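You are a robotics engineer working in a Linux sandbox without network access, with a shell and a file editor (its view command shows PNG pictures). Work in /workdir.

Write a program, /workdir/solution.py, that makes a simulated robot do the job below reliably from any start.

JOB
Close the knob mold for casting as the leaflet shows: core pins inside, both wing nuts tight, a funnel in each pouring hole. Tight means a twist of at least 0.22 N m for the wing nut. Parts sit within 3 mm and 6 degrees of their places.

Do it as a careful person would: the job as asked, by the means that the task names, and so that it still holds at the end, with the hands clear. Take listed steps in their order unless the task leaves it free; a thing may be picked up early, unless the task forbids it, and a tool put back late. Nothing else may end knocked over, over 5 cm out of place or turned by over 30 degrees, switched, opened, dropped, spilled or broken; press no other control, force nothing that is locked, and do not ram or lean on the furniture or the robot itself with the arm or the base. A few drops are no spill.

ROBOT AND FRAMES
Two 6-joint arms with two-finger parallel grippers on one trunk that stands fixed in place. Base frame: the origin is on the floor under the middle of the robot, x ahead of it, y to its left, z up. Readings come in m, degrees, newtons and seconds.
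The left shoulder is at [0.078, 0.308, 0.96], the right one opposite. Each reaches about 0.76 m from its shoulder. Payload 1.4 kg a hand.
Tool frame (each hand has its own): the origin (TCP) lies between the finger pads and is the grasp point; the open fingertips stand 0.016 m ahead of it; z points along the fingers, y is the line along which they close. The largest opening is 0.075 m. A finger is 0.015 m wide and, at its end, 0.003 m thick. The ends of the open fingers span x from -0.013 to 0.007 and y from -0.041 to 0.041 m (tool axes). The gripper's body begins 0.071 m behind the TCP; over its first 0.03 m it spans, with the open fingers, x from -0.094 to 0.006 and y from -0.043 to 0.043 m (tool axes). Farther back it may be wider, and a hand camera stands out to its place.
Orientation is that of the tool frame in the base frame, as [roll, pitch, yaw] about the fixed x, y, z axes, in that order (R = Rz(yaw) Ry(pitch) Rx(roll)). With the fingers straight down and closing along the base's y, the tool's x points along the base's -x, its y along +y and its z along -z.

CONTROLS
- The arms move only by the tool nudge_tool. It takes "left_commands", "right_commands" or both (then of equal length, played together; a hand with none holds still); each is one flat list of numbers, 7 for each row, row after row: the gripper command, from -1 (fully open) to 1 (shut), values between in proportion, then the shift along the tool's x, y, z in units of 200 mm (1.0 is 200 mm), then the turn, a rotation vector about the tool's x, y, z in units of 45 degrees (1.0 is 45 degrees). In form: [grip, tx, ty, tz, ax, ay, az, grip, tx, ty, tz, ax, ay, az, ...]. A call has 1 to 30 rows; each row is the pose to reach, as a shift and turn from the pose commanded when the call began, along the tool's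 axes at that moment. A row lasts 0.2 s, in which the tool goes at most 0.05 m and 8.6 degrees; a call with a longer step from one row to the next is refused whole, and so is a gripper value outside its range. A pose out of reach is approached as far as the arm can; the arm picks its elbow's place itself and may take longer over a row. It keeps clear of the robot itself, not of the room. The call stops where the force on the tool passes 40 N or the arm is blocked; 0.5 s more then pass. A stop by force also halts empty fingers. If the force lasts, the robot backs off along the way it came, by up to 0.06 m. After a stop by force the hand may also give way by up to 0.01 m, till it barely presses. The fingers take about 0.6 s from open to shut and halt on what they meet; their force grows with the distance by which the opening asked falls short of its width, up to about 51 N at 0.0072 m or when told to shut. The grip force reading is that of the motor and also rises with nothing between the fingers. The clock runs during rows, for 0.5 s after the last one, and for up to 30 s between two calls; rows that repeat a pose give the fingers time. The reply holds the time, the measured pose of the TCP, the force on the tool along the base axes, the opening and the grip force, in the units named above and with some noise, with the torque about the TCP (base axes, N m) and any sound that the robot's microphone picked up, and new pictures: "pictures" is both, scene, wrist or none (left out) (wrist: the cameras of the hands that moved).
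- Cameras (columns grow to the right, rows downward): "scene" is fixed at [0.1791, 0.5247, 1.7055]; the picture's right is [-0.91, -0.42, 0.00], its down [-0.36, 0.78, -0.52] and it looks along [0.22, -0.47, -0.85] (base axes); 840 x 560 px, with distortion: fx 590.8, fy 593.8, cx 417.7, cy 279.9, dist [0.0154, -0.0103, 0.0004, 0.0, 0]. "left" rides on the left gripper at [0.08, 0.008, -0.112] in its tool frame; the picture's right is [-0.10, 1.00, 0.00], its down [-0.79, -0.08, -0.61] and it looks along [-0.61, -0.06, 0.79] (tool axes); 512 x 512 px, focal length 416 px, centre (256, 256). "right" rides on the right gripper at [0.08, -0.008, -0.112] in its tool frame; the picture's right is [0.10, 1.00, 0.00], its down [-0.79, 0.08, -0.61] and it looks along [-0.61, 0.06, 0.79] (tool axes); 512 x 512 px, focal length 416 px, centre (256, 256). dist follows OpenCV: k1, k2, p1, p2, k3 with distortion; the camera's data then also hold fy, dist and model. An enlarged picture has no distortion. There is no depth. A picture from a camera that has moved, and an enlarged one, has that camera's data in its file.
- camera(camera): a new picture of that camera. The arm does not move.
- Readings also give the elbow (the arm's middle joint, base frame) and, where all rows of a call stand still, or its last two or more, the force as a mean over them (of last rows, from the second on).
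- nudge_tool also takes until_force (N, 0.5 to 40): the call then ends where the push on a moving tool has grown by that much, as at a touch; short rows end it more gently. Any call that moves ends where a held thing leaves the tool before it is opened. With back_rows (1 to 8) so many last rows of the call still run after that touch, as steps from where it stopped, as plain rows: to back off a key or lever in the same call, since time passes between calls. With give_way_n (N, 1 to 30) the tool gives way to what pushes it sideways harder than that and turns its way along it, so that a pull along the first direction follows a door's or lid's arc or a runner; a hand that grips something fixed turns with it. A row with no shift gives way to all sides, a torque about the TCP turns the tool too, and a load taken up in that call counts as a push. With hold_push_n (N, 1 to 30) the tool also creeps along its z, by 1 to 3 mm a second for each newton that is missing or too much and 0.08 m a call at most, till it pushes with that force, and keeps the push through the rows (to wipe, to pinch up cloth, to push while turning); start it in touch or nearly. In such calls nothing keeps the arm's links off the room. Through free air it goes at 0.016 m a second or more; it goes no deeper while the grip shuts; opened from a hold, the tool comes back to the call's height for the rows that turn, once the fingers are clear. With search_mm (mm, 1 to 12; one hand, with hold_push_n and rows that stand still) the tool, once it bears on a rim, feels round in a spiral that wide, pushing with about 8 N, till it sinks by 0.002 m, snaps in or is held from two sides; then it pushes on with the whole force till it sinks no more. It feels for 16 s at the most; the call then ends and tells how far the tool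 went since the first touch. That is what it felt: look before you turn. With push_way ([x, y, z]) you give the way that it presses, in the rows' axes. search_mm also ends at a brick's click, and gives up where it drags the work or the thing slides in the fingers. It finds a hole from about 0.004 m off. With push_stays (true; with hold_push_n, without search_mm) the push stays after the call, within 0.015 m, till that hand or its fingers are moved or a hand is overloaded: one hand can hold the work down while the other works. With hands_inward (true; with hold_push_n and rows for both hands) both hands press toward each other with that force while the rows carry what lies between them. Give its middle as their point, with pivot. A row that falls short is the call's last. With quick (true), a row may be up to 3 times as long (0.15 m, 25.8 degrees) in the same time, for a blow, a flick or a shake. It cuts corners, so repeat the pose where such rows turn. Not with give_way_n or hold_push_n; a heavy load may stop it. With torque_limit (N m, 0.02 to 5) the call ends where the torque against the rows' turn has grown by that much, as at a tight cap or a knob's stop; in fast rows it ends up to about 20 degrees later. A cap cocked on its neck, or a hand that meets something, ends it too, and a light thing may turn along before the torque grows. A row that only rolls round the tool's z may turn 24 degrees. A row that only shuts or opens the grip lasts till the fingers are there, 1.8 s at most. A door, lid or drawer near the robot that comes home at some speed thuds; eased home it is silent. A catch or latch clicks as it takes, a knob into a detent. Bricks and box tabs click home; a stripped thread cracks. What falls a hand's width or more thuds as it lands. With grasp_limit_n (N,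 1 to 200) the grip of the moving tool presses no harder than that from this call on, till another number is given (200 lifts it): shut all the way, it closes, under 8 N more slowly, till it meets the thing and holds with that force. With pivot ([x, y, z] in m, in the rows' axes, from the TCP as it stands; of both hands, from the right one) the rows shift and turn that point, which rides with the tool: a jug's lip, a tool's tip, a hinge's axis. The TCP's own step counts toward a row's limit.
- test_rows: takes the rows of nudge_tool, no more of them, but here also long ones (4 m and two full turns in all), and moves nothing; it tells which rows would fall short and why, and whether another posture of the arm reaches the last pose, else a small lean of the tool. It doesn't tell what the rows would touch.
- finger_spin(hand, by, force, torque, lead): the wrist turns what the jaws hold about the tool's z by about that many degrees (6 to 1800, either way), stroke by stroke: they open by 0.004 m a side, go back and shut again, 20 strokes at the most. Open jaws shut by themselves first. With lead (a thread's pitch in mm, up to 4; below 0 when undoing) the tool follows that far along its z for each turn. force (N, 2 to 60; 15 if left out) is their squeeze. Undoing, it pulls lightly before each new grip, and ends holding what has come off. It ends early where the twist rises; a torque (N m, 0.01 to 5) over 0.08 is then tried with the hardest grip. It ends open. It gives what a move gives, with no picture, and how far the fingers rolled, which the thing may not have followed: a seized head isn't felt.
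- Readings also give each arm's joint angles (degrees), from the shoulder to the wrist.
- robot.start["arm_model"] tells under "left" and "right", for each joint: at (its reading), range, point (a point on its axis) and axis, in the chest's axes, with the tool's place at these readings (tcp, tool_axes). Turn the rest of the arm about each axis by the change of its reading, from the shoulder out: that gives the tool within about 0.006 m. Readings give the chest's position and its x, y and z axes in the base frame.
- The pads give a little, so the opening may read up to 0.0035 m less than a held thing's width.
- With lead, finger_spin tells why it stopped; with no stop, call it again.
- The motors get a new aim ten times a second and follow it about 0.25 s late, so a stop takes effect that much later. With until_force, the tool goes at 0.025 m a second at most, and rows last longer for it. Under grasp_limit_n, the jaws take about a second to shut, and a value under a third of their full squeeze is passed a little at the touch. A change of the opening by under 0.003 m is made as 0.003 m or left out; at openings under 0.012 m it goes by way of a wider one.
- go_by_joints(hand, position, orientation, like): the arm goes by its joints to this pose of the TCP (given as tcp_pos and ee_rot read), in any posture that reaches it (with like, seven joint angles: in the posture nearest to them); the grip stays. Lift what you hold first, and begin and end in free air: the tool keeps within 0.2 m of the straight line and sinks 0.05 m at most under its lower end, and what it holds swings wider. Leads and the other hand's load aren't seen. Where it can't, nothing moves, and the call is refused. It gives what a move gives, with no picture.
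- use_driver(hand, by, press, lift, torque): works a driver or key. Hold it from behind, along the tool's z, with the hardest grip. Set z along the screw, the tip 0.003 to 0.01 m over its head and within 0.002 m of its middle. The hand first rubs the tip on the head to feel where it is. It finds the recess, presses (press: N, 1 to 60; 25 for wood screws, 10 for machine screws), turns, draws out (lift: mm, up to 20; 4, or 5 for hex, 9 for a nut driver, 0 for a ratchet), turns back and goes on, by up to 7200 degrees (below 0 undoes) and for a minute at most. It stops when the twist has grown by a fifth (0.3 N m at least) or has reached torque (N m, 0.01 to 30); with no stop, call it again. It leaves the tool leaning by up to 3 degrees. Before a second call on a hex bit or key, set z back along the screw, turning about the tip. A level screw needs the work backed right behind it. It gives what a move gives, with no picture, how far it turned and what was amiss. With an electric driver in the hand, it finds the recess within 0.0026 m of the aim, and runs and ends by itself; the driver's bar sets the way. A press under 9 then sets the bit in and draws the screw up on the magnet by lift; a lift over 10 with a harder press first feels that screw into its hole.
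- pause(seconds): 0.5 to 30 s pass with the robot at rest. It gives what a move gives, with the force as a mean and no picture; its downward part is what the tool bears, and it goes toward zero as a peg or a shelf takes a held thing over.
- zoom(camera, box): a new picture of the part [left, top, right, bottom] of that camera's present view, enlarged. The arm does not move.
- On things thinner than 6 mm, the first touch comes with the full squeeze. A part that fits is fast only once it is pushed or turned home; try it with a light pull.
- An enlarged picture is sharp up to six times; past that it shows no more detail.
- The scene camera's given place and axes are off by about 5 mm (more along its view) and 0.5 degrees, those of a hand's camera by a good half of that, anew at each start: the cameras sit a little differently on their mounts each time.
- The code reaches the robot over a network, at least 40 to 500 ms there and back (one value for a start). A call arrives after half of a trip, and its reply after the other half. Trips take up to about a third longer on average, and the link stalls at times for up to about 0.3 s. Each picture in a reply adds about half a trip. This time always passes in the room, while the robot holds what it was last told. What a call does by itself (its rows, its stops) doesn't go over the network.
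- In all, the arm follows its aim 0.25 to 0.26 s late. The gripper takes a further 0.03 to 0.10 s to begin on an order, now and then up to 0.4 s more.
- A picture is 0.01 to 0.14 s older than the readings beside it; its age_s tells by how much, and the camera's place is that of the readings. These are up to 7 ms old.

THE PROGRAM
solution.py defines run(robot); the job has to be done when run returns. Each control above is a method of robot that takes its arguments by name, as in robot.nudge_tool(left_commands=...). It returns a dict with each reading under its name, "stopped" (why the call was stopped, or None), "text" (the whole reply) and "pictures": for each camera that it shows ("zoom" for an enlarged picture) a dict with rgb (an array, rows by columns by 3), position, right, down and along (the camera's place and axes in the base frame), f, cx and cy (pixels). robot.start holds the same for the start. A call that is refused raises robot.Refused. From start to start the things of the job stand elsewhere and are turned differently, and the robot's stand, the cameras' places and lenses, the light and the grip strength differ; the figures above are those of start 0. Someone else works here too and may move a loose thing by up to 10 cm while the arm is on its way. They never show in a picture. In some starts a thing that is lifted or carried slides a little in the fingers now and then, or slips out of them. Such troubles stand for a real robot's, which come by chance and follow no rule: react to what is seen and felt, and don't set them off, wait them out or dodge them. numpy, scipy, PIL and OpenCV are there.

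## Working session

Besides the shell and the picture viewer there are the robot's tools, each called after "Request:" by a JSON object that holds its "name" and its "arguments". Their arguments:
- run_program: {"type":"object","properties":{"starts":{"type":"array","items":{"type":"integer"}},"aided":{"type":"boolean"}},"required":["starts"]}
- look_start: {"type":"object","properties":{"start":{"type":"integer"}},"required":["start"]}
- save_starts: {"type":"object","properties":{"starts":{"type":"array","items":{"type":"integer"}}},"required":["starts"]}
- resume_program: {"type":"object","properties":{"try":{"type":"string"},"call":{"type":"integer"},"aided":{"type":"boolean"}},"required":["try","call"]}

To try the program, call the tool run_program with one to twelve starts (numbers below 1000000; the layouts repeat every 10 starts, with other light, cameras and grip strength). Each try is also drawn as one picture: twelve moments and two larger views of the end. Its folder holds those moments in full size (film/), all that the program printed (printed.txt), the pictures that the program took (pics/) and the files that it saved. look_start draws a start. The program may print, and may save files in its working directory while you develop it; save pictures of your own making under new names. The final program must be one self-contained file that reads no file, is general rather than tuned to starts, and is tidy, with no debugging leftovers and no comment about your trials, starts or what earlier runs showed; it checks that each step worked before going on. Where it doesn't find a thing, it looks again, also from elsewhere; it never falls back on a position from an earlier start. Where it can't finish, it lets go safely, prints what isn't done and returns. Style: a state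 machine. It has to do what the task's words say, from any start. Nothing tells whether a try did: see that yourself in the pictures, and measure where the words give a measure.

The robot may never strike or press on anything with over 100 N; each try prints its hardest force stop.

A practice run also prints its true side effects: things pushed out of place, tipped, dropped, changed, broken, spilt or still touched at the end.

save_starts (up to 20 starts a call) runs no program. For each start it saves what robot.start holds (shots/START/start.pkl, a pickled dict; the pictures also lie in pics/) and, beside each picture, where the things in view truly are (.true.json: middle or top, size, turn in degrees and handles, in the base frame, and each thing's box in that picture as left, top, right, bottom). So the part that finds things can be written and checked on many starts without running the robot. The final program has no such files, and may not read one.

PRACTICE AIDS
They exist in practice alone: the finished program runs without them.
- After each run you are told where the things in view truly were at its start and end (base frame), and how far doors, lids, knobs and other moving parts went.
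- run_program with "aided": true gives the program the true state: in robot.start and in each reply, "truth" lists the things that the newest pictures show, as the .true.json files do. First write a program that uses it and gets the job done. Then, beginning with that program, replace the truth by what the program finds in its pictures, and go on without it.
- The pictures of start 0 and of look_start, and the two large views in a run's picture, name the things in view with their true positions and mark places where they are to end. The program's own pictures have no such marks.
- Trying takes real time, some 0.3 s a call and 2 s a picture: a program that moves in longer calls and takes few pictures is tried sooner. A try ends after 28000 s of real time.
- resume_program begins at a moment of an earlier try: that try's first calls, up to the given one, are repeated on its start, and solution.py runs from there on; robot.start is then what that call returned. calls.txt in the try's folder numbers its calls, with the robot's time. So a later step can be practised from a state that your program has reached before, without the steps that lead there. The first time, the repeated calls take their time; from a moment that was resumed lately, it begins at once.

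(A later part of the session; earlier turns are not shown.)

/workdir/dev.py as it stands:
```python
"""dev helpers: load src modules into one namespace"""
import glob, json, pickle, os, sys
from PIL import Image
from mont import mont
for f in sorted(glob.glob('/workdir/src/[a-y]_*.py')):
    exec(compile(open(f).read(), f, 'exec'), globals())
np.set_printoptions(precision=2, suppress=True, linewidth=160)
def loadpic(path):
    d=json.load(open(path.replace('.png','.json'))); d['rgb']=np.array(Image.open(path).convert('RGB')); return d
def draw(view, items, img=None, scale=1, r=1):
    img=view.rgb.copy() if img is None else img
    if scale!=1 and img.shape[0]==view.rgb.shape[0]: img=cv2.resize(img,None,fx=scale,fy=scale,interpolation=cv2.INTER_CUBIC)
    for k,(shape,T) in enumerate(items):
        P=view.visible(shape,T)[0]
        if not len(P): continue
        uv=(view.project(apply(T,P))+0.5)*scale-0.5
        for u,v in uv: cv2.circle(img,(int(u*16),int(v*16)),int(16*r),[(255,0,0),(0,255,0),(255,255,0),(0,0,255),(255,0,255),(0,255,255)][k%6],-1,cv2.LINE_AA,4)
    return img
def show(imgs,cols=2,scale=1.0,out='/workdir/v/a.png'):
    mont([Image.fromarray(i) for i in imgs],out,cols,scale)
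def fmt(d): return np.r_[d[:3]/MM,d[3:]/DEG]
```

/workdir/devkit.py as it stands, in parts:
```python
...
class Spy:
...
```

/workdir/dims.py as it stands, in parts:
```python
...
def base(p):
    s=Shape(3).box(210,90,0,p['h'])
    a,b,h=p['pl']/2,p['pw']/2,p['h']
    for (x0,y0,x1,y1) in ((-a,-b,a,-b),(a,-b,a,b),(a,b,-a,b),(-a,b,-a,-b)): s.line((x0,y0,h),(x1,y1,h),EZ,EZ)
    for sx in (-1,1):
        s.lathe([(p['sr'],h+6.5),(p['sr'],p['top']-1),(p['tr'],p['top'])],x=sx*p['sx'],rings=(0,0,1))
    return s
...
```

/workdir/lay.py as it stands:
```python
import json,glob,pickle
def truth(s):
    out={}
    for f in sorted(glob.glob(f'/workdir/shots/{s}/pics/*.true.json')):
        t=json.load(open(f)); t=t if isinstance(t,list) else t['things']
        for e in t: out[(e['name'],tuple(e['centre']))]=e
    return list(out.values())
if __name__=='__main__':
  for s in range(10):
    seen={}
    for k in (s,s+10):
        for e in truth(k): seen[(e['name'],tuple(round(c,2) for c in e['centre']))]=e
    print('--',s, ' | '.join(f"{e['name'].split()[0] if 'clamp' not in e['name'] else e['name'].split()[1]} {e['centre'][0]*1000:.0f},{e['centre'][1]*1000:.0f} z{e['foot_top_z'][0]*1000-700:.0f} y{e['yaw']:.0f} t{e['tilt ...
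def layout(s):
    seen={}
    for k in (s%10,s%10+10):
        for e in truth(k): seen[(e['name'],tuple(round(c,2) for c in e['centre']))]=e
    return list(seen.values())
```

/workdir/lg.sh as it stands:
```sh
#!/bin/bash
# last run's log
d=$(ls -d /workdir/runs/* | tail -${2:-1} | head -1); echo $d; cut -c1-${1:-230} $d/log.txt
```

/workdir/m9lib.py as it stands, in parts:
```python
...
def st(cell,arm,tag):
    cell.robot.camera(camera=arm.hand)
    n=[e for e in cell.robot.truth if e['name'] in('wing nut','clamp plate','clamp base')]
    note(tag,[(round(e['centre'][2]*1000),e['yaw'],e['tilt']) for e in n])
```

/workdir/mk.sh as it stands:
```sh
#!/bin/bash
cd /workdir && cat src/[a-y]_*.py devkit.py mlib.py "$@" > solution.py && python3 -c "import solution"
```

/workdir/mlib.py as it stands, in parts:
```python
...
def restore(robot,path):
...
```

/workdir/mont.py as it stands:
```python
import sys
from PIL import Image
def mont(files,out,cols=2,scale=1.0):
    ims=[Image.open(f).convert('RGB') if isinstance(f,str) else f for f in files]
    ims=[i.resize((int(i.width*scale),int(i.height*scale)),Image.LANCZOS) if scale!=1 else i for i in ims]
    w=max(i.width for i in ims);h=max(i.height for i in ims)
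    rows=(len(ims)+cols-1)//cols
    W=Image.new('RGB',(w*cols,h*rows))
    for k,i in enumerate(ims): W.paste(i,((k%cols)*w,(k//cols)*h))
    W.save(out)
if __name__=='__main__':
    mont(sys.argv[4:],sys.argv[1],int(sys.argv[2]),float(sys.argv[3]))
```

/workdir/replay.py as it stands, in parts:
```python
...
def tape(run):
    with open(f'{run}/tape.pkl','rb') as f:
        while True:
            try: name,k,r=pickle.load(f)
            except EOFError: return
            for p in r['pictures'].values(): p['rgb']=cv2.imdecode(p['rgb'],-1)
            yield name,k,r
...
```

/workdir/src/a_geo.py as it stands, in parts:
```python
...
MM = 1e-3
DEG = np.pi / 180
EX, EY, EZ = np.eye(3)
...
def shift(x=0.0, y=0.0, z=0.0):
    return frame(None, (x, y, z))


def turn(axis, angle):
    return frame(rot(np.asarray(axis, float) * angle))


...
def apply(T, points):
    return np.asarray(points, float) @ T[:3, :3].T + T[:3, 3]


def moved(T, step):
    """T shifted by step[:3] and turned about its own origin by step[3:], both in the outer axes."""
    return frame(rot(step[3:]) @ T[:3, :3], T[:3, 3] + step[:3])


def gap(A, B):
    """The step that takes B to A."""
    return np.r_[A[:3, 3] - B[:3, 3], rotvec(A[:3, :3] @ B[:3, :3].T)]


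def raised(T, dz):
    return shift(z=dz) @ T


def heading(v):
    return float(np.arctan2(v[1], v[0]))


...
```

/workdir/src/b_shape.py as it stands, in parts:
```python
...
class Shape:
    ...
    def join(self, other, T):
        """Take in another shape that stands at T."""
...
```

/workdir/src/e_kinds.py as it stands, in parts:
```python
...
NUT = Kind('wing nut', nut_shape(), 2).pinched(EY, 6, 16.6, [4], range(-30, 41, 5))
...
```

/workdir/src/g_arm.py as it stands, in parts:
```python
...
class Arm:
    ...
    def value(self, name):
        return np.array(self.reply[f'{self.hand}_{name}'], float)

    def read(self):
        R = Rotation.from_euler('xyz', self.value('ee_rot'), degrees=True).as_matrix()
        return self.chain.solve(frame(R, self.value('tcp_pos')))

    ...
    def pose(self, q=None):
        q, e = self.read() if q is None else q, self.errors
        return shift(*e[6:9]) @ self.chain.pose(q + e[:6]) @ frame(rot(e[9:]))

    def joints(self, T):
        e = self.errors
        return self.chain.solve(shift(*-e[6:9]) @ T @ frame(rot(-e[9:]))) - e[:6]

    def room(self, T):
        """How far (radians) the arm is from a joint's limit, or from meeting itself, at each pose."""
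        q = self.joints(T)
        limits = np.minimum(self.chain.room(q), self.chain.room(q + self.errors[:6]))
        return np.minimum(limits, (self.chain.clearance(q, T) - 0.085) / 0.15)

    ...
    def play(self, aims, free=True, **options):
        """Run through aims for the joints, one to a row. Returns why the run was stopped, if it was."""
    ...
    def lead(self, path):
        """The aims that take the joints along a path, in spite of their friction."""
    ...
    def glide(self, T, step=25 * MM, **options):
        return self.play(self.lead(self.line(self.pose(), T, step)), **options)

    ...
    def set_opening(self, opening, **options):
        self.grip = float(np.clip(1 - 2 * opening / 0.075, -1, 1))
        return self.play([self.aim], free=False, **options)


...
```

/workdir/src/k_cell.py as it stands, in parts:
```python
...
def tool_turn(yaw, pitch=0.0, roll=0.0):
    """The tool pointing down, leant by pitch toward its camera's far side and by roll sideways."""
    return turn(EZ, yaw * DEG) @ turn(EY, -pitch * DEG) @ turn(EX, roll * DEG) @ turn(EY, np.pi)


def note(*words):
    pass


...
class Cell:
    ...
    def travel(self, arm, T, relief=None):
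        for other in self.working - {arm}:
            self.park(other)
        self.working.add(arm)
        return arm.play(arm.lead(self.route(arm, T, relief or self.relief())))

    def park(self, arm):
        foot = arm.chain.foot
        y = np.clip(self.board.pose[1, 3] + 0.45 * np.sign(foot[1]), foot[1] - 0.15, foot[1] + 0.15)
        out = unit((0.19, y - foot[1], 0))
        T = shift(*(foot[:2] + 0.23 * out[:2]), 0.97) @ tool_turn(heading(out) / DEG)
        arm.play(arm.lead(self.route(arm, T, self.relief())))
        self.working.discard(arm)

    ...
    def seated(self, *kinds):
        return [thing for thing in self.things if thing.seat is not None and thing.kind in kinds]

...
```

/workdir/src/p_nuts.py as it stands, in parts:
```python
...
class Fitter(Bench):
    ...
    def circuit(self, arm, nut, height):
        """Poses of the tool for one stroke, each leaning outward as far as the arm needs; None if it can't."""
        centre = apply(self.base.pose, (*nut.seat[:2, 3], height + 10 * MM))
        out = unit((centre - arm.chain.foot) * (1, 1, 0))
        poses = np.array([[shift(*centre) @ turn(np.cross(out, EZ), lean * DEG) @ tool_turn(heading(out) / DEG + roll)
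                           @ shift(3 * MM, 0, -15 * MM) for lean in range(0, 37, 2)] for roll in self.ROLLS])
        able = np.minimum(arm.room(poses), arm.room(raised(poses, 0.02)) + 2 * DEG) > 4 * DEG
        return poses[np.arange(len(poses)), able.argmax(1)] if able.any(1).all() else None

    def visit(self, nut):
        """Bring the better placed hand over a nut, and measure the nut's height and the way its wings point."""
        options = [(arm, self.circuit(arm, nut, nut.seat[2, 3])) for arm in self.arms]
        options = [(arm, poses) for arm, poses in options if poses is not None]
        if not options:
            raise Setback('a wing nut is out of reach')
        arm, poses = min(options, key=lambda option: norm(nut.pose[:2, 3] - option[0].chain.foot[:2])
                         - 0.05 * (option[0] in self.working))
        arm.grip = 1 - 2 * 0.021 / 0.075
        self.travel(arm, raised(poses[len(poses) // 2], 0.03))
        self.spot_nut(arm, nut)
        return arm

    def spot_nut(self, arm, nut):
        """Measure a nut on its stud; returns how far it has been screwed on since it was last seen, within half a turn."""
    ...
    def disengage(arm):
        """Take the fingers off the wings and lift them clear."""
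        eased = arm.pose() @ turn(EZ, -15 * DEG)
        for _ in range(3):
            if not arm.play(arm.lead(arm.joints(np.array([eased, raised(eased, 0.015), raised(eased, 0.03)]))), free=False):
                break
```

```bash
cd /workdir && cat > t.py <<'EOF'
from dev import *
import replay
for i,(n,k,r) in enumerate(replay.tape('runs/032_start27')):
    c=363+i
    if n=='nudge_tool' and (422<=c<=461 or 544<=c<=561):
        h='left' if 'left_commands' in k else 'right'
        R=Rotation.from_euler('xyz',r[h+'_ee_rot'],degrees=True).as_matrix(); tip=np.array(r[h+'_tcp_pos'])+R@(-0.003,0,0.015)
        print(c,h[0],(tip*1000).round(1),'yaw %.0f lean %.0f'%(heading(R[:,1])/DEG,np.arccos(-R[2,2])/DEG),r[h+'_ft_force'],r[h+'_wrist_torque'],'%.1f'%(r[h+'_opening']*1000),r[h+'_finger_force'],'S' if r['stopped'] else '', k[h+'_commands'][0] if c in(430,440) else '')
EOF
python3 t.py; python3 mont.py v/a.png 4 0.6 runs/032_start27/t0420* runs/032_start27/t0463* runs/032_start27/t0536* runs/032_start27/t0564*
```

```text
422 l [374.7 -12.7 869.8] yaw 155 lean 6 [0.4, -1.6, 1.5] [0.02, 0.05, 0.02] 20.7 0.0  
423 l [375.5 -13.3 848.8] yaw 155 lean 6 [-0.9, 0.3, 1.4] [0.01, 0.05, -0.03] 20.7 0.1  
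424 l [374.7 -10.8 846.7] yaw 149 lean 5 [-4.5, 1.6, -1.2] [-0.06, -0.03, 0.07] 20.7 0.2  
425 l [374.1 -13.2 846.7] yaw 143 lean 6 [-3.5, 2.8, 0.5] [0.0, -0.05, 0.06] 20.7 0.0  
426 l [374.3 -12.  847.4] yaw 137 lean 6 [-4.4, 3.6, 0.2] [-0.02, 0.0, 0.03] 20.7 0.0  
427 l [372.9 -12.5 845.9] yaw 131 lean 6 [-3.3, 2.1, -1.3] [0.0, 0.02, 0.02] 20.7 0.0  
428 l [373.6 -12.3 846.9] yaw 125 lean 6 [0.7, -0.9, 0.4] [0.03, 0.03, 0.03] 20.7 0.1  
429 l [372.8 -11.9 846.3] yaw 119 lean 5 [-2.1, 2.2, 0.6] [-0.03, -0.03, 0.08] 21.1 2.5  
430 l [372.8 -11.6 846.1] yaw 115 lean 6 [-5.2, 3.6, -1.0] [-0.05, -0.08, 0.42] 22.4 8.3  0.43999999999999995
431 l [374.  -11.  846.4] yaw 114 lean 6 [-0.6, -0.9, 1.2] [0.03, 0.01, 0.03] 21.1 1.9 S 
432 l [373.5 -11.5 845.4] yaw 109 lean 5 [-2.5, 5.4, 0.0] [-0.06, -0.07, 0.37] 22.4 9.0  
433 l [374.5 -10.6 846.2] yaw 107 lean 5 [-0.3, -0.9, 0.2] [0.01, 0.0, 0.06] 21.1 2.6 S 
434 l [375.  -11.7 845.2] yaw 100 lean 6 [-1.3, 2.4, 2.0] [0.02, 0.01, 0.09] 21.1 1.4  
435 l [375.1 -11.1 845. ] yaw 95 lean 5 [-2.3, 3.8, 0.0] [-0.04, -0.01, 0.31] 22.4 9.2  
436 l [377.2  -9.3 845.5] yaw 93 lean 5 [0.1, 0.2, 1.3] [0.01, 0.03, 0.05] 21.1 2.0 S 
437 l [376.1  -9.4 845.9] yaw 86 lean 6 [-3.5, 4.4, -1.1] [-0.02, 0.01, 0.06] 20.7 0.4  
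438 l [374.7  -8.5 845.7] yaw 80 lean 5 [-0.6, 2.6, 0.2] [-0.05, 0.06, 0.05] 20.7 0.3  
439 l [374.7  -8.6 845.3] yaw 74 lean 5 [0.5, 2.3, 2.4] [0.0, 0.03, 0.05] 20.7 1.4  
440 l [373.8  -8.1 844.8] yaw 68 lean 5 [-3.9, 4.8, -0.2] [-0.02, -0.03, 0.03] 20.7 0.8  0.43999999999999995
441 l [373.   -7.5 844.8] yaw 62 lean 5 [-0.5, 2.7, 0.8] [-0.03, 0.01, 0.05] 20.7 0.3  
442 l [372.4  -7.1 844.4] yaw 56 lean 5 [-3.6, 5.0, -1.0] [-0.04, -0.06, 0.1] 20.7 0.7  
443 l [372.   -6.5 844.5] yaw 50 lean 4 [1.9, 0.6, 0.8] [0.0, -0.02, 0.07] 20.7 0.9  
444 l [371.6  -5.8 844.2] yaw 44 lean 4 [4.5, -0.6, 3.9] [-0.03, 0.07, 0.12] 20.7 0.4  
445 l [371.9  -6.  843.8] yaw 42 lean 4 [2.2, -0.2, 3.8] [0.02, 0.03, 0.05] 20.7 0.4  
446 l [373.   -5.9 844.2] yaw 35 lean 4 [4.2, -0.8, 0.4] [0.04, 0.04, 0.08] 20.7 1.0  
447 l [373.4  -5.9 843.4] yaw 29 lean 4 [2.1, -0.1, 0.8] [0.08, 0.03, 0.07] 20.7 0.3  
448 l [374.3  -7.3 843.8] yaw 23 lean 5 [3.8, -2.5, 0.5] [0.02, 0.01, 0.08] 20.7 0.5  
449 l [374.3  -7.9 843.6] yaw 17 lean 5 [-0.1, 3.2, 0.2] [-0.02, 0.01, 0.04] 20.7 0.0  
450 l [374.5  -9.2 844. ] yaw 11 lean 5 [5.8, -3.0, 1.1] [0.03, -0.03, 0.02] 20.7 0.8  
451 l [374.1 -10.2 844.5] yaw 5 lean 5 [5.7, -4.4, 0.8] [0.07, -0.01, 0.07] 20.7 0.8  
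452 l [373.5 -12.1 844.5] yaw -1 lean 6 [4.9, -4.2, 0.4] [0.06, 0.0, 0.03] 20.7 0.4  
453 l [372.3 -13.5 844.5] yaw -7 lean 6 [2.4, -3.0, 0.1] [0.03, -0.04, 0.02] 20.7 0.1  
454 l [372.2 -14.8 844.9] yaw -13 lean 6 [3.9, -3.3, 0.6] [0.04, -0.03, 0.01] 20.7 0.1  
455 l [369.4 -14.1 844.9] yaw -19 lean 6 [2.3, -2.8, 0.5] [0.0, -0.05, 0.07] 20.7 0.1  
456 l [367.2 -14.1 842.9] yaw -25 lean 5 [3.0, -3.7, -1.0] [0.03, 0.03, 0.02] 20.7 0.1  
457 l [367.9 -14.2 843.3] yaw -31 lean 5 [2.8, -4.4, 0.2] [0.05, 0.02, 0.06] 20.7 0.1  
458 l [367.1 -14.  844.1] yaw -37 lean 5 [3.7, -3.3, 0.4] [0.03, 0.02, 0.04] 20.7 0.1  
459 l [368.3 -14.3 844.3] yaw -43 lean 5 [2.7, -1.9, 0.8] [0.03, 0.04, 0.03] 20.7 0.0  
460 l [367.9 -14.5 844.3] yaw -49 lean 5 [3.4, -3.6, 0.2] [0.01, 0.07, 0.04] 20.7 0.1  
461 l [366.4 -13.8 869.4] yaw -34 lean 5 [-2.3, 2.4, -3.1] [-0.04, -0.03, 0.01] 20.7 0.0  
544 l [388.4 157.9 842. ] yaw 95 lean 5 [-2.9, 1.1, -0.2] [-0.05, -0.03, 0.04] 20.7 0.1  
545 l [389.9 157.1 841.6] yaw 89 lean 6 [-2.9, 1.6, -0.4] [-0.03, 0.03, 0.06] 20.7 0.2  
546 l [390.  157.  841.6] yaw 84 lean 6 [-2.2, 0.7, 0.6] [0.0, -0.02, 0.16] 21.8 4.0  
547 l [390.1 157.1 841.7] yaw 82 lean 6 [-1.8, 1.4, 0.2] [-0.07, -0.06, 0.25] 22.1 6.0  
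548 l [391.2 156.1 841.6] yaw 78 lean 6 [0.6, 1.0, 2.3] [0.03, 0.04, 0.12] 21.1 1.3 S 
549 l [390.4 156.6 841.5] yaw 75 lean 6 [-0.5, 0.4, 0.6] [0.01, 0.05, 0.15] 21.4 3.3  
550 l [390.1 156.1 841.3] yaw 72 lean 6 [-2.4, 2.2, 1.1] [-0.04, -0.05, 0.18] 21.4 2.2  
551 l [390.8 155.7 841.3] yaw 68 lean 6 [0.6, -1.5, 2.6] [0.02, -0.01, 0.09] 21.1 2.0  
552 l [390.9 155.4 841.5] yaw 63 lean 6 [2.7, -1.5, 2.8] [-0.01, -0.04, 0.21] 21.4 4.3  
553 l [390.3 155.4 841.4] yaw 60 lean 6 [-0.4, 0.0, 1.1] [-0.12, -0.06, 0.23] 21.4 3.6 S 
554 l [391.  154.8 842.4] yaw 58 lean 6 [4.2, -1.3, 0.9] [-0.01, 0.03, 0.33] 22.1 7.4  
555 l [390.4 154.7 841.1] yaw 55 lean 6 [-2.6, -0.3, 1.6] [-0.04, -0.1, 0.21] 21.4 2.9  
556 l [391.5 154.1 842.3] yaw 53 lean 7 [3.8, -1.1, 0.9] [-0.04, -0.03, 0.26] 21.8 6.8  
557 l [391.7 153.5 842.1] yaw 50 lean 7 [2.8, -1.4, 1.5] [-0.07, -0.07, 0.18] 21.4 4.1  
558 l [391.7 153.5 842.2] yaw 48 lean 7 [2.5, 0.0, 2.6] [-0.13, 0.01, 0.31] 22.1 8.5  
559 l [392.2 152.8 842.7] yaw 46 lean 7 [4.4, -0.8, 0.2] [-0.08, 0.05, 0.39] 22.4 9.2  
560 l [392.2 153.1 842.7] yaw 46 lean 7 [2.9, -1.0, 1.1] [-0.09, 0.0, 0.39] 22.4 9.5  
561 l [392.  153.7 848.3] yaw 61 lean 7 [0.2, -0.2, 0.6] [0.0, -0.01, 0.01] 20.7 0.1 S 
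```

```bash
cd /workdir && python3 - <<'EOF'
import re
s=open('src/p_nuts.py').read()
s=s.replace("height + 10 * MM))","height + 8 * MM))").replace("arm.grip = 1 - 2 * 0.021 / 0.075","arm.grip = 1 - 2 * 0.026 / 0.075")
open('src/p_nuts.py','w').write(s)
EOF
cat > m10.py <<'EOF'
Job=Fitter
def run(robot):
    robot=Spy(robot); cell=restore(robot,'/workdir/runs/032_start27/state_tight.pkl')
    nuts=sorted(cell.seated(NUT),key=lambda n:-n.pose[1,3]); L,R=cell.arms
    for nut,arm,other in((nuts[0],L,R),(nuts[1],R,L),(nuts[0],L,R)):
        for a in cell.arms: cell.park(a)
        arm.grip=1-2*.026/.075; cell.travel(arm,raised(cell.circuit(arm,nut,nut.seat[2,3])[7],.03)); cell.spot_nut(arm,nut); cell.park(arm)
        sgn=-np.sign(nut.seat[0,3]); p=apply(cell.base.pose,(sgn*.05,0,.0767)); away=sgn*cell.base.pose[:3,0]
        T=shift(*p)@turn(np.cross(EZ,away),35*DEG)@tool_turn(0)@shift(0,0,-.015)
        note('room',other.room(T)/DEG); other.grip=1.0; cell.travel(other,raised(T,.02)); other.glide(raised(T,-.035),8*MM,free=False); note('press',other.value('ft_force').tolist(),gap(other.pose(),T))
        cell.working={arm}
        poses=cell.circuit(arm,nut,nut.seat[2,3]-9*MM)
        behind=[(heading(T[:3,1])-heading(nut.pose[:3,0]))%np.pi for T in poses]
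        poses=poses[next(i for i,a in enumerate(behind) if 72*DEG<a<108*DEG):]
        note(cell.travel(arm,raised(poses[0],.03))); note(arm.glide(poses[0],12*MM,free=False)); arm.set_opening(.021); note('down',gap(arm.pose(),poses[0]),arm.value('ft_force').tolist())
        path=[moved(a,gap(b,a)*i/5) for a,b in zip(poses,poses[1:]) for i in range(5)]; log=[]
        for T in path[3:]:
            s=arm.play(arm.lead([arm.joints(T)]),free=False); mz=arm.value('wrist_torque')[2]
            log.append('%.0f:%.2f%s'%(heading(arm.pose()[:3,1])/DEG,mz,'S' if s else ''))
            if mz>0.75: break
        note(arm.hand,' '.join(log),gap(arm.pose(),T))
        cell.disengage(arm); st(cell,arm,'st'); other.glide(raised(other.pose(),.04)); cell.working=set(cell.arms)
EOF
./mk.sh m9lib.py m10.py; python3 -c "
from lay import *
for s in range(10): print(s,[e['centre'] for e in layout(s) if 'base' in e['name']])"
```

```text
0 [[0.525, 0.035, 0.795]]
1 [[0.525, 0.035, 0.795]]
2 [[0.525, 0.085, 0.795]]
3 [[0.425, 0.085, 0.795]]
4 [[0.475, 0.035, 0.795]]
5 [[0.525, 0.035, 0.795]]
6 [[0.425, 0.185, 0.795]]
7 [[0.375, 0.085, 0.795]]
8 [[0.375, 0.185, 0.795]]
9 [[0.425, 0.035, 0.795]]
```

Request:
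{"name": "resume_program", "arguments": {"try": "032_start27", "call": 505, "aided": true}}

```text
start 27: the program ran to its end; ended at 1193 s after 146 calls; force stops 1, the hardest at 40 N; side effects: none; picture: runs/033_start27/film.png
truly, at the start (base frame, m): pink mold half middle [0.245, 0.315, 0.765], turned 51.0 degrees; teal mold half middle [0.507, 0.372, 0.765], turned -13.0 degrees; clamp plate middle [0.485, -0.105, 0.766], turned -90.0 degrees; core pin middle [0.417, 0.311, 0.766], turned -25.0 degrees; small funnel middle [0.387, -0.221, 0.773], turned -106.0 degrees; core pin middle [0.242, 0.13, 0.766], turned -57.0 degrees; small funnel middle [0.216, 0.028, 0.762], turned 160.0 degrees; wing nut middle [0.304, -0.131, 0.759], turned -162.0 degrees; wing nut middle [0.271, 0.084, 0.759], turned -11.0 degrees; clamp base middle [0.375, 0.085, 0.795], turned -90.0 degrees; mold project board middle [0.385, 0.085, 0.755], turned -90.0 degrees; mold leaflet middle [0.691, -0.016, 0.873], turned -82.0 degrees; green t-shirt middle [0.565, -0.424, 0.775], its own corners (two of the hem, then the upper outer ends) [[0.522, -0.424, 0.745], [0.565, -0.44, 0.745], [0.614, -0.504, 0.745], [0.554, -0.318, 0.747]], the middle of its top edge [0.616, -0.399, 0.745], 20% lying open
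truly, at the end (base frame, m): pink mold half middle [0.379, 0.087, 0.78], turned -95.0 degrees; teal mold half middle [0.379, 0.088, 0.804], turned -95.0 degrees; clamp plate middle [0.379, 0.088, 0.823], turned -95.0 degrees; small funnel middle [0.387, -0.22, 0.773], turned -106.0 degrees; small funnel middle [0.216, 0.028, 0.762], turned 160.0 degrees; wing nut middle [0.386, 0.169, 0.839], turned -76.0 degrees; wing nut middle [0.372, 0.005, 0.839], turned 33.0 degrees; clamp base middle [0.379, 0.087, 0.795], turned -95.0 degrees; mold project board middle [0.385, 0.086, 0.755], turned -90.0 degrees; mold leaflet middle [0.691, -0.016, 0.873], turned -82.0 degrees
```

```bash
cd /workdir && ./lg.sh 600 | grep -v -E ' mold |left the tool'
```

```text
/workdir/runs/033_start27
[510 982s] nut 0.691 [-81.7, 1.0, 75.3] 125
[511 988s] room 34.6
[513 996s] press [-1.2, -3.8, 10.6] [3.2 11.2 -3.8 4.4 -0.2 0.9]
[514 1000s] None
[515 1001s] None
[516 1002s] down [-0.8 0.6 0.6 -0.1 0.3 0.1] [0.7, -0.8, 7.4]
[568 1054s] left 120:0.08 116:0.04 113:0.04 110:0.07 107:0.08 104:0.07 101:0.08 98:0.05 95:0.08 92:0.04 89:0.03 86:0.08 84:0.11 80:0.11 78:0.13 75:0.06 72:0.08 69:0.11 66:0.05 63:0.08 60:0.04 57:0.08 53:0.08 50:0.05 48:0.09 45:0.07 41:0.06 39:0.05 36:0.06 33:0.09 30:0.08 27:0.13 23:0.10 20:0.08 18:0.08 15:0.06 11:0.08 8:0.07 5:0.03 3:0.11 -0:0.04 -4:0.05 -6:0.05 -9:0.08 -12:0.07 -16:0.08 -19:0.12 -21:0.15 -24:0.35 -26:0.48 -28:0.62 -30:0.82 [1.1 -2. 2.2 -1. -0.7 4.2]
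[570 1057s] <nudge_tool> {} stopped in row 3 (left hand): the force on the tool passed its limit at 40 N (the readings are from after the stop); the commanded pose is now the measured one
[572 1059s] st [(823, -95.0, 0), (839, -76.0, 0), (839, 34.0, 0), (795, -95.0, 0)]
[578 1077s] nut 0.632 [82.6, 0.7, 76.2] -50.6
[579 1083s] room 40.5
[581 1090s] press [-2.1, 2.6, 16.1] [1.3 -14. -2.9 -6.2 0.8 0.6]
[582 1095s] None
[583 1097s] None
[584 1098s] down [10.4 7.8 24.2 2.1 -3.9 0.1] [-2.8, -2.8, -1.5]
[616 1130s] right 125:0.02 122:0.06 119:0.06 116:0.03 114:0.04 110:0.07 107:0.08 104:0.04 102:0.05 99:0.00 96:0.05 92:0.01 90:0.01 86:0.06 83:0.08 80:0.06 77:0.05 75:0.04 72:0.04 68:0.03 66:0.05 62:0.03 60:0.03 56:0.03 53:0.01 51:0.05 48:0.03 44:0.03 41:0.04 38:0.07 35:0.02 32:0.06 [10.8 10.9 13.5 1.6 -2.5 0.2]
[618 1132s] st [(822, -95.0, 0), (839, -76.0, 0), (839, 34.0, 0), (795, -95.0, 0)]
[624 1147s] nut 0.595 [-81.7, 1.0, 73.5] 18.8
[625 1153s] room 34.4
[627 1161s] press [-0.1, -1.2, 5.4] [14.5 22.8 1.6 4. -2.7 -1. ]
[628 1167s] None
[629 1169s] None
[630 1170s] down [0.8 -0.7 4.1 0. 0.1 0.2] [1.3, -1.0, 8.3]
[647 1188s] left 15:0.04 12:0.08 9:0.06 5:-0.01 3:0.07 -0:0.07 -3:0.06 -6:0.04 -9:0.11 -12:0.04 -15:0.06 -17:0.19 -20:0.28 -22:0.48 -24:0.65 -26:0.70 -28:0.94 [-0.2 -0.5 4.8 -0.6 -0.1 5.8]
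[650 1192s] st [(823, -95.0, 0), (839, -76.0, 0), (839, 33.0, 0), (795, -95.0, 0)]
```

```bash
cd /workdir && cat > t.py <<'EOF'
from dev import *
import replay
ims=[]
for i,(n,k,r) in enumerate(replay.tape('runs/033_start27')):
    c=505+i
    if n=='nudge_tool' and (515<=c<=571 and (c%4==0 or c>560) or 640<=c<=650):
        h='left' if 'left_commands' in k else 'right'
        R=Rotation.from_euler('xyz',r[h+'_ee_rot'],degrees=True).as_matrix(); tip=np.array(r[h+'_tcp_pos'])+R@(-0.003,0,0.015)
        print(c,h[0],(tip*1000).round(1),'yaw %.0f'%(heading(R[:,1])/DEG),r[h+'_ft_force'],r[h+'_wrist_torque'],'%.1f'%(r[h+'_opening']*1000),r[h+'_finger_force'],'S' if r['stopped'] else '', r['right_ft_force'],r['right_tcp_pos'])
    if c in(572,618,650): ims.append(list(r['pictures'].values())[0]['rgb'])
show(ims,3,0.8)
EOF
python3 t.py
```

```text
516 l [388.8 157.5 832.4] yaw 131 [0.7, -0.8, 7.4] [0.13, 0.08, 0.0] 20.7 0.5  [-1.4, -5.8, 12.1] [0.3789, 0.0385, 0.8387]
520 l [389.9 156.2 831.8] yaw 113 [-2.0, 1.5, 4.0] [0.02, 0.07, 0.07] 20.7 0.1  [-0.2, -5.8, 12.8] [0.3813, 0.0384, 0.8391]
524 l [388.5 155.6 831.4] yaw 101 [0.1, 0.6, 5.5] [0.04, 0.04, 0.05] 20.7 0.4  [-0.5, -6.3, 12.6] [0.3831, 0.0386, 0.8393]
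528 l [387.6 157.1 830.6] yaw 89 [-1.1, 1.6, 0.5] [-0.05, 0.03, 0.08] 21.1 0.9  [-1.0, -4.1, 10.1] [0.3845, 0.0388, 0.8393]
532 l [388.1 156.3 830.6] yaw 78 [1.7, -0.1, 1.9] [-0.03, 0.07, 0.06] 20.7 0.6  [0.2, -4.1, 10.1] [0.3857, 0.0391, 0.8394]
536 l [387.4 155.7 830.4] yaw 65 [0.4, 0.7, 1.0] [-0.03, 0.04, 0.08] 21.1 1.4  [0.4, -6.2, 12.0] [0.3872, 0.0399, 0.8388]
540 l [388.1 155.  831.1] yaw 53 [3.3, -0.8, 0.2] [-0.09, 0.06, 0.05] 21.1 1.2  [1.8, -5.0, 12.3] [0.3884, 0.0403, 0.8387]
544 l [387.6 154.3 831.3] yaw 42 [1.4, -1.7, 0.9] [-0.08, 0.04, 0.05] 21.1 1.5  [1.1, -7.4, 13.2] [0.3895, 0.0405, 0.8388]
548 l [386.7 153.1 831.2] yaw 30 [5.5, -2.3, 2.5] [0.01, 0.19, 0.13] 21.1 1.7  [0.1, -5.4, 10.7] [0.39, 0.0404, 0.8389]
552 l [386.3 152.6 831.3] yaw 18 [0.4, -0.6, 0.7] [0.01, 0.08, 0.06] 21.1 1.5  [0.4, -4.3, 10.7] [0.3906, 0.0409, 0.8389]
556 l [385.8 152.2 831.9] yaw 6 [3.6, -1.3, 1.0] [-0.05, 0.05, 0.11] 21.1 1.5  [-0.3, -4.2, 9.9] [0.3912, 0.041, 0.8389]
560 l [385.3 152.3 832.6] yaw -6 [3.1, -1.6, -0.3] [0.0, 0.05, 0.08] 21.1 1.6  [0.3, -4.6, 12.7] [0.3918, 0.0412, 0.8385]
561 l [385.1 152.2 832.8] yaw -9 [3.1, -1.7, 0.5] [-0.03, 0.09, 0.07] 21.1 1.2  [0.1, -3.6, 9.8] [0.392, 0.0413, 0.8386]
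562 l [384.9 152.2 832.9] yaw -13 [0.8, 0.4, 0.8] [0.04, 0.03, 0.08] 21.1 2.3  [1.0, -4.7, 13.1] [0.3921, 0.0413, 0.8385]
563 l [384.6 152.5 832.7] yaw -16 [1.9, -2.1, 3.0] [0.01, 0.08, 0.12] 21.4 2.5  [0.4, -4.3, 11.4] [0.3922, 0.0414, 0.8389]
564 l [385.2 152.4 833. ] yaw -18 [2.6, -2.8, 2.2] [0.04, 0.13, 0.15] 21.8 6.3  [1.1, -2.5, 8.6] [0.3923, 0.0415, 0.8388]
565 l [385.1 152.4 833.5] yaw -21 [1.6, -0.7, 0.5] [0.11, 0.16, 0.35] 22.8 10.6  [0.7, -4.5, 9.1] [0.3925, 0.0416, 0.8389]
566 l [385.  151.9 833.3] yaw -23 [0.1, -1.6, 2.7] [-0.08, 0.14, 0.48] 23.1 12.8  [-0.1, -3.3, 9.9] [0.3926, 0.0416, 0.8388]
567 l [384.9 152.2 833.7] yaw -25 [0.8, -2.5, -0.2] [0.08, 0.15, 0.62] 24.1 17.1  [0.1, -4.6, 11.5] [0.3927, 0.0417, 0.8388]
568 l [384.8 151.9 834. ] yaw -27 [2.3, -4.0, 1.1] [0.12, 0.23, 0.82] 24.8 24.5  [0.3, -4.0, 9.6] [0.3928, 0.0415, 0.8389]
569 l [387.8 151.2 862.4] yaw -12 [-0.2, -1.2, -0.5] [0.0, 0.0, -0.01] 20.7 0.0 S [-0.7, 0.1, -0.2] [0.3944, 0.044, 0.8423]
570 l [385.5 151.  843.4] yaw -12 [0.7, -1.1, 1.9] [0.04, 0.03, -0.04] 20.7 0.2 S [0.2, -0.2, -0.1] [0.3951, 0.0437, 0.8423]
571 l [384.2 154.1 862.7] yaw -12 [-1.0, -0.4, -2.3] [-0.07, -0.05, -0.01] 20.7 0.0  [-0.4, -0.3, 0.3] [0.395, 0.0437, 0.8422]
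640 l [385.8 155.1 832.2] yaw -9 [2.7, -0.8, 3.5] [0.02, 0.11, 0.04] 20.7 0.0  [-0.2, -3.0, 6.9] [0.3929, 0.0527, 0.8401]
641 l [385.6 155.4 830.7] yaw -12 [-2.0, 0.3, 6.7] [-0.05, 0.02, 0.06] 21.1 0.8  [-0.3, -2.4, 4.7] [0.3931, 0.0527, 0.8401]
642 l [385.4 155.5 830.6] yaw -14 [-0.8, 0.1, 8.2] [-0.03, -0.03, 0.19] 21.4 1.8  [-1.2, -2.0, 4.9] [0.3931, 0.0527, 0.84]
643 l [385.8 155.1 832.5] yaw -17 [1.0, -1.0, 3.5] [-0.01, 0.05, 0.28] 22.1 6.1  [-0.1, -4.6, 6.7] [0.3933, 0.0526, 0.8399]
644 l [386.1 155.1 832.7] yaw -19 [0.2, -1.2, 3.7] [0.05, 0.12, 0.48] 23.1 11.0  [-0.6, -2.8, 4.8] [0.3936, 0.0526, 0.84]
645 l [385.8 154.8 832. ] yaw -21 [1.0, -2.0, 7.9] [0.13, 0.23, 0.65] 23.8 17.5  [0.2, -1.8, 5.3] [0.3942, 0.0528, 0.8402]
646 l [385.8 153.9 833.3] yaw -23 [0.8, -2.2, 3.9] [0.16, 0.25, 0.7] 24.5 21.4  [-0.5, -3.4, 6.2] [0.3945, 0.0529, 0.8401]
647 l [385.6 154.8 832.4] yaw -25 [1.7, -3.1, 8.3] [0.03, 0.27, 0.94] 25.2 29.3  [-0.6, -1.6, 5.7] [0.3949, 0.0529, 0.8401]
648 l [386.2 154.4 851.6] yaw -11 [0.0, -0.6, -0.4] [0.03, 0.01, 0.0] 20.7 0.0 S [0.2, -0.8, 0.3] [0.3959, 0.054, 0.8421]
649 l [386.4 152.6 862.4] yaw -10 [0.1, 0.0, -0.6] [-0.02, -0.02, -0.02] 20.7 0.0  [0.3, -0.8, 0.2] [0.3959, 0.054, 0.842]
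```

View /workdir/runs/033_start27/film.png

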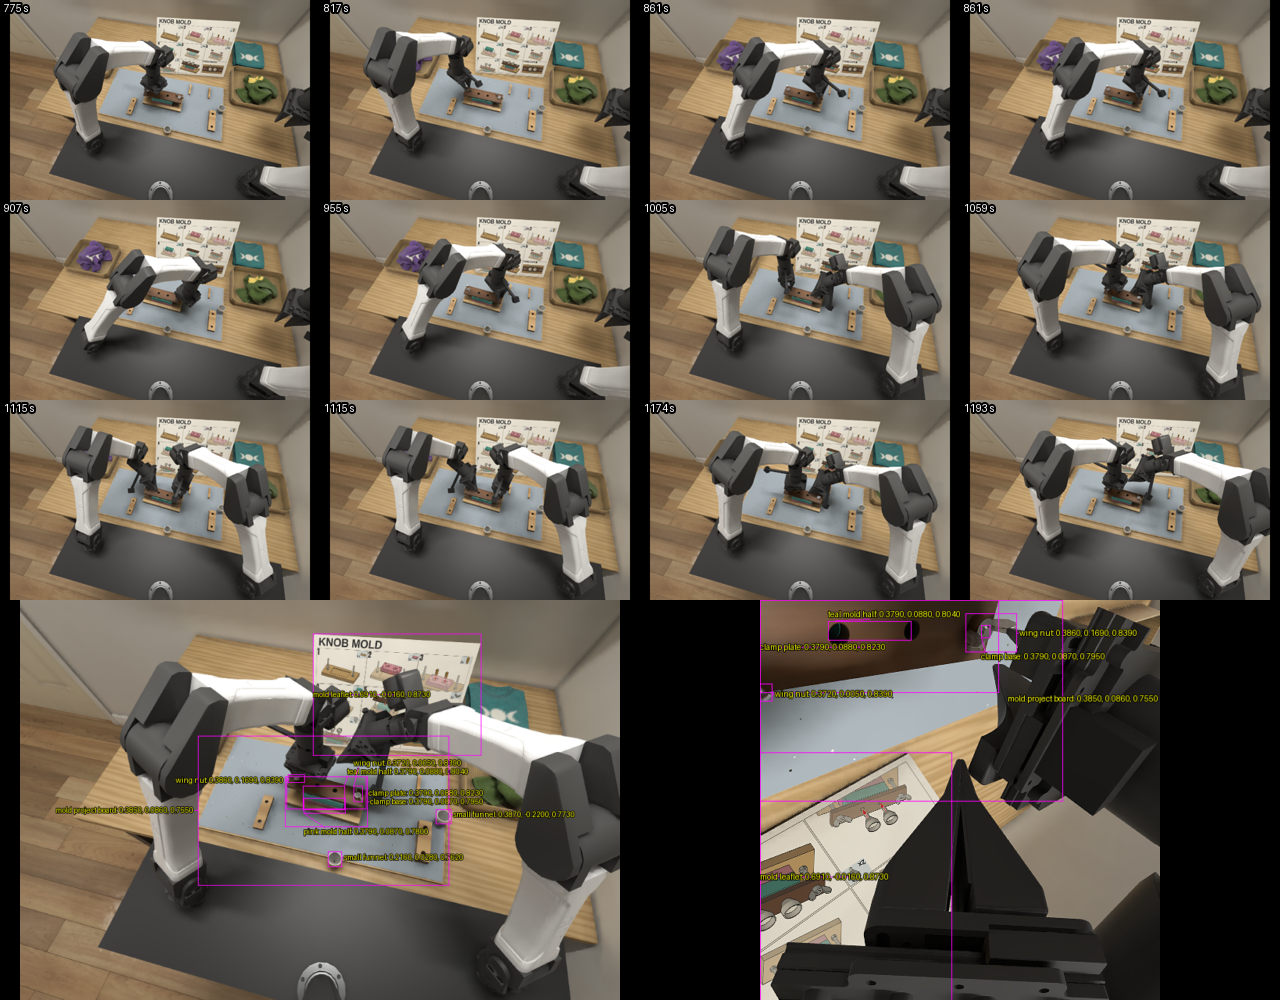

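```bash
cd /workdir
cat > m10.py <<'EOF'
Job=Fitter
def press_turn(cell,arm,nut,depth,top=0.55):
    arm.grip=1-2*.026/.075; cell.travel(arm,raised(cell.circuit(arm,nut,nut.seat[2,3])[7],.03)); cell.spot_nut(arm,nut)
    poses=cell.circuit(arm,nut,0.0767-8*MM)
    behind=[(heading(T[:3,1])-heading(nut.pose[:3,0]))%np.pi for T in poses]
    poses=poses[next(i for i,a in enumerate(behind) if 72*DEG<a<108*DEG):]
    cell.travel(arm,raised(poses[0],.03)); arm.glide(raised(poses[0],.003),12*MM); arm.set_opening(.021)
    poses=raised(poses,-depth*MM); arm.glide(poses[0],8*MM,free=False); note('down',gap(arm.pose(),poses[0]),arm.value('ft_force').tolist())
    path=[moved(a,gap(b,a)*i/5) for a,b in zip(poses,poses[1:]) for i in range(5)]; log=[]; mz=0; at=2
    while at<len(path)-2:
        at+=2 if mz<0.15 else 1; T=path[at]
        s=arm.play(arm.lead([arm.joints(T)]),free=False); mz=arm.value('wrist_torque')[2]
        log.append('%.0f:%.2f/%.0f/%.0f%s'%(heading(arm.pose()[:3,1])/DEG,mz,arm.value('finger_force'),arm.value('ft_force')[2],'S' if s else ''))
        if mz>top: break
    note(arm.hand,depth,' '.join(log),gap(arm.pose(),T))
    cell.disengage(arm); st(cell,arm,'st')
def run(robot):
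    robot=Spy(robot); cell=restore(robot,'/workdir/runs/032_start27/state_tight.pkl')
    nuts=sorted(cell.seated(NUT),key=lambda n:-n.pose[1,3]); L,R=cell.arms
    for nut,arm,d in((nuts[0],L,12),(nuts[1],R,12),(nuts[1],R,40),(nuts[0],L,40),(nuts[1],R,-3),(nuts[0],L,-3)):
        press_turn(cell,arm,nut,d)
EOF
./mk.sh m9lib.py m10.py
```

```text
(no output)
```

Request:
{"name": "resume_program", "arguments": {"try": "032_start27", "call": 505, "aided": true}}

```text
start 27: the program ran to its end; ended at 1190 s after 152 calls; force stops 0; side effects: none; picture: runs/034_start27/film.png
truly, at the start (base frame, m): pink mold half middle [0.245, 0.315, 0.765], turned 51.0 degrees; teal mold half middle [0.507, 0.372, 0.765], turned -13.0 degrees; clamp plate middle [0.485, -0.105, 0.766], turned -90.0 degrees; core pin middle [0.417, 0.311, 0.766], turned -25.0 degrees; small funnel middle [0.387, -0.221, 0.773], turned -106.0 degrees; core pin middle [0.242, 0.13, 0.766], turned -57.0 degrees; small funnel middle [0.216, 0.028, 0.762], turned 160.0 degrees; wing nut middle [0.304, -0.131, 0.759], turned -162.0 degrees; wing nut middle [0.271, 0.084, 0.759], turned -11.0 degrees; clamp base middle [0.375, 0.085, 0.795], turned -90.0 degrees; mold project board middle [0.385, 0.085, 0.755], turned -90.0 degrees; mold leaflet middle [0.691, -0.016, 0.873], turned -82.0 degrees; green t-shirt middle [0.565, -0.424, 0.775], its own corners (two of the hem, then the upper outer ends) [[0.522, -0.424, 0.745], [0.565, -0.44, 0.745], [0.614, -0.504, 0.745], [0.554, -0.318, 0.747]], the middle of its top edge [0.616, -0.399, 0.745], 20% lying open
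truly, at the end (base frame, m): pink mold half middle [0.371, 0.084, 0.78], turned -104.0 degrees; teal mold half middle [0.371, 0.084, 0.804], turned -104.0 degrees; clamp plate middle [0.37, 0.084, 0.823], turned -104.0 degrees; small funnel middle [0.387, -0.221, 0.773], turned -106.0 degrees; small funnel middle [0.216, 0.028, 0.762], turned 160.0 degrees; wing nut middle [0.39, 0.163, 0.839], turned -85.0 degrees; wing nut middle [0.351, 0.004, 0.839], turned -71.0 degrees; clamp base middle [0.37, 0.083, 0.795], turned -104.0 degrees; mold project board middle [0.385, 0.085, 0.755], turned -90.0 degrees; green t-shirt middle [0.565, -0.424, 0.775], its own corners (two of the hem, then the upper outer ends) [[0.522, -0.424, 0.745], [0.565, -0.44, 0.745], [0.614, -0.504, 0.745], [0.554, -0.318, 0.747]], the middle of its top edge [0.616, -0.399, 0.745], 20% lying open; mold leaflet middle [0.691, -0.016, 0.873], turned -82.0 degrees; shirt basket middle [0.57, -0.42, 0.765], turned -90.0 degrees
```

```bash
cd /workdir && ./lg.sh 700 | grep -v -E ' mold |left the tool'
```

```text
/workdir/runs/034_start27
[508 974s] nut 0.72 [-81.7, 1.0, 75.5] -55.2
[512 984s] down [-1.3 0.2 10.4 -0.1 0.4 0.1] [-1.1, 0.6, 9.2]
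[539 1011s] left 12 116:0.06/0/9 110:0.08/0/8 104:0.00/0/7 98:0.04/0/7 92:0.10/0/6 87:0.08/1/10 81:0.09/1/8 75:0.07/0/7 69:0.08/0/7 63:0.09/0/9 57:0.06/0/9 51:0.15/0/8 48:0.08/0/8 42:0.06/0/10 36:0.09/0/9 30:0.09/0/10 24:0.13/0/9 18:0.12/0/10 12:0.11/0/10 6:0.08/0/10 0:0.12/0/9 -5:0.15/1/5 -8:0.09/1/9 -15:0.10/1/10 -21:0.11/1/6 -25:0.29/5/11 -28:0.44/9/10 [1.9 12.5 11. 2.9 -1.2 3.2]
[542 1013s] st [(823, -95.0, 0), (839, -76.0, 0), (839, 34.0, 0), (795, -95.0, 0)]
[546 1025s] nut 0.608 [82.6, 0.8, 75.0] 129
[550 1032s] down [-1. 0.7 11.2 -0. 0. 0.1] [2.0, 1.9, 7.6]
[566 1049s] right 12 122:0.09/0/9 116:0.13/0/10 111:0.04/0/9 105:0.07/0/6 99:0.11/0/8 93:0.12/2/4 87:0.13/1/9 81:0.11/0/4 75:0.11/2/8 69:0.13/1/4 63:0.14/3/3 57:0.11/1/9 52:0.07/2/0S 45:0.10/4/4 39:0.13/2/8 34:0.02/3/0S [2.2 -2. 11.4 -0. -0.2 1.8]
[568 1051s] st [(823, -95.0, 0), (839, -76.0, 0), (839, -25.0, 0), (795, -95.0, 0)]
[571 1056s] nut 0.656 [82.6, 0.7, 78.1] 70.3
[575 1068s] down [1.4 -1. 37.1 -0.4 -1. -0.1] [-3.1, 0.4, 19.5]
[589 1082s] right 40 -133:0.06/2/15 -139:0.09/1/15 -145:0.13/1/14 -151:0.09/1/14 -156:0.12/1/14 -162:0.16/1/14 -165:0.13/0/15 -171:0.12/0/14 -177:0.17/1/15 -180:0.20/0/16 177:0.18/0/15 175:0.30/2/14 173:0.47/6/16 171:0.56/10/15 [0.4 -12.8 37.8 -2.7 -1.1 3.4]
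[591 1084s] st [(823, -95.0, 0), (839, -76.0, 0), (839, -64.0, 0), (795, -95.0, 0)]
[595 1095s] nut 0.685 [-81.7, 1.0, 74.2] 18.5
[599 1105s] down [-0.4 2.2 35. 0.5 -0.2 -0.2] [0.0, -0.8, 24.7]
[612 1118s] left 40 11:0.11/1/23 5:0.12/2/24 0:0.19/2/24 -3:0.16/2/25 -7:0.18/1/24 -9:0.26/3/25 -12:0.27/2/25 -14:0.30/3/25 -18:0.26/3/26 -20:0.29/5/26 -23:0.41/9/27 -26:0.42/12/26 -28:0.60/14/28 [-1.1 -4.1 34.9 -1. -1.1 3.1]
[615 1121s] st [(823, -95.0, 0), (839, -76.0, 0), (839, -64.0, 0), (795, -95.0, 0)]
[619 1133s] nut 0.686 [82.6, 0.8, 76.1] -149
[623 1143s] down [-1.8 -1.8 -2.4 -0.2 0.2 -0. ] [-0.2, -0.7, 0.5]
[634 1154s] right -3 -148:0.03/0/0 -153:0.07/0/-0 -159:0.03/0/1 -165:0.07/0/-1 -171:0.04/0/0 -177:0.05/0/1 177:0.09/0/-0 172:0.22/5/1 170:0.32/7/1 167:0.44/12/1 165:0.57/15/-1 [-4. 0.3 -2.9 -0.6 0.4 4.1]
[637 1158s] st [(823, -96.0, 0), (839, -77.0, 0), (839, -65.0, 0), (795, -96.0, 0)]
[641 1168s] nut 0.682 [-81.7, 1.0, 74.4] 19.8
[645 1178s] down [-2. 1.8 -0.2 0.4 0.5 -0.3] [3.2, -1.0, -1.2]
[654 1187s] left -3 11:0.04/0/1 5:0.06/0/-1 -1:0.00/0/-1 -7:0.07/0/1 -13:0.08/0/-1 -18:0.14/3/-0 -23:0.43/12/-0 -26:0.44/12/-1 -30:0.41/10/0 [2.9 -3.1 -0.4 -1.2 -0.6 1. ]
[657 1190s] st [(823, -104.0, 0), (839, -85.0, 0), (839, -71.0, 0), (795, -104.0, 0)]
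```

```bash
cd /workdir
sed -i 's/        if mz>top: break/        open("kp.txt","a").write(" ".join(map(str,np.r_[arm.aim-arm.read()-arm.droop,-arm.chain.jacobian(arm.read()).T@np.r_[arm.value("ft_force"),arm.value("wrist_torque")]]))+"\\n")\n        if mz>top: break/' m10.py && ./mk.sh m9lib.py m10.py && python3 replay.py runs/034_start27 && python3 - <<'EOF'
import numpy as np
d=np.loadtxt('/workdir/rp/034_start27/kp.txt'); d=d[np.abs(d[:,:6]).max(1)>0.002]
for i in range(6):
    a,t=d[:,i],d[:,6+i]; k=a@t/(a@a); print(i,'kp %.1f'%k,'resid %.3f'%np.std(t-k*a),'range',t.min().round(2),t.max().round(2))
EOF
```

```text
0 kp 46.9 resid 0.513 range -1.7 1.2
1 kp 75.9 resid 1.282 range -0.95 8.51
2 kp 74.2 resid 0.892 range -1.8 5.29
3 kp 8.5 resid 0.778 range -2.5 1.39
4 kp 8.6 resid 0.097 range -0.7 0.29
5 kp 6.5 resid 0.113 range -0.63 0.55
```

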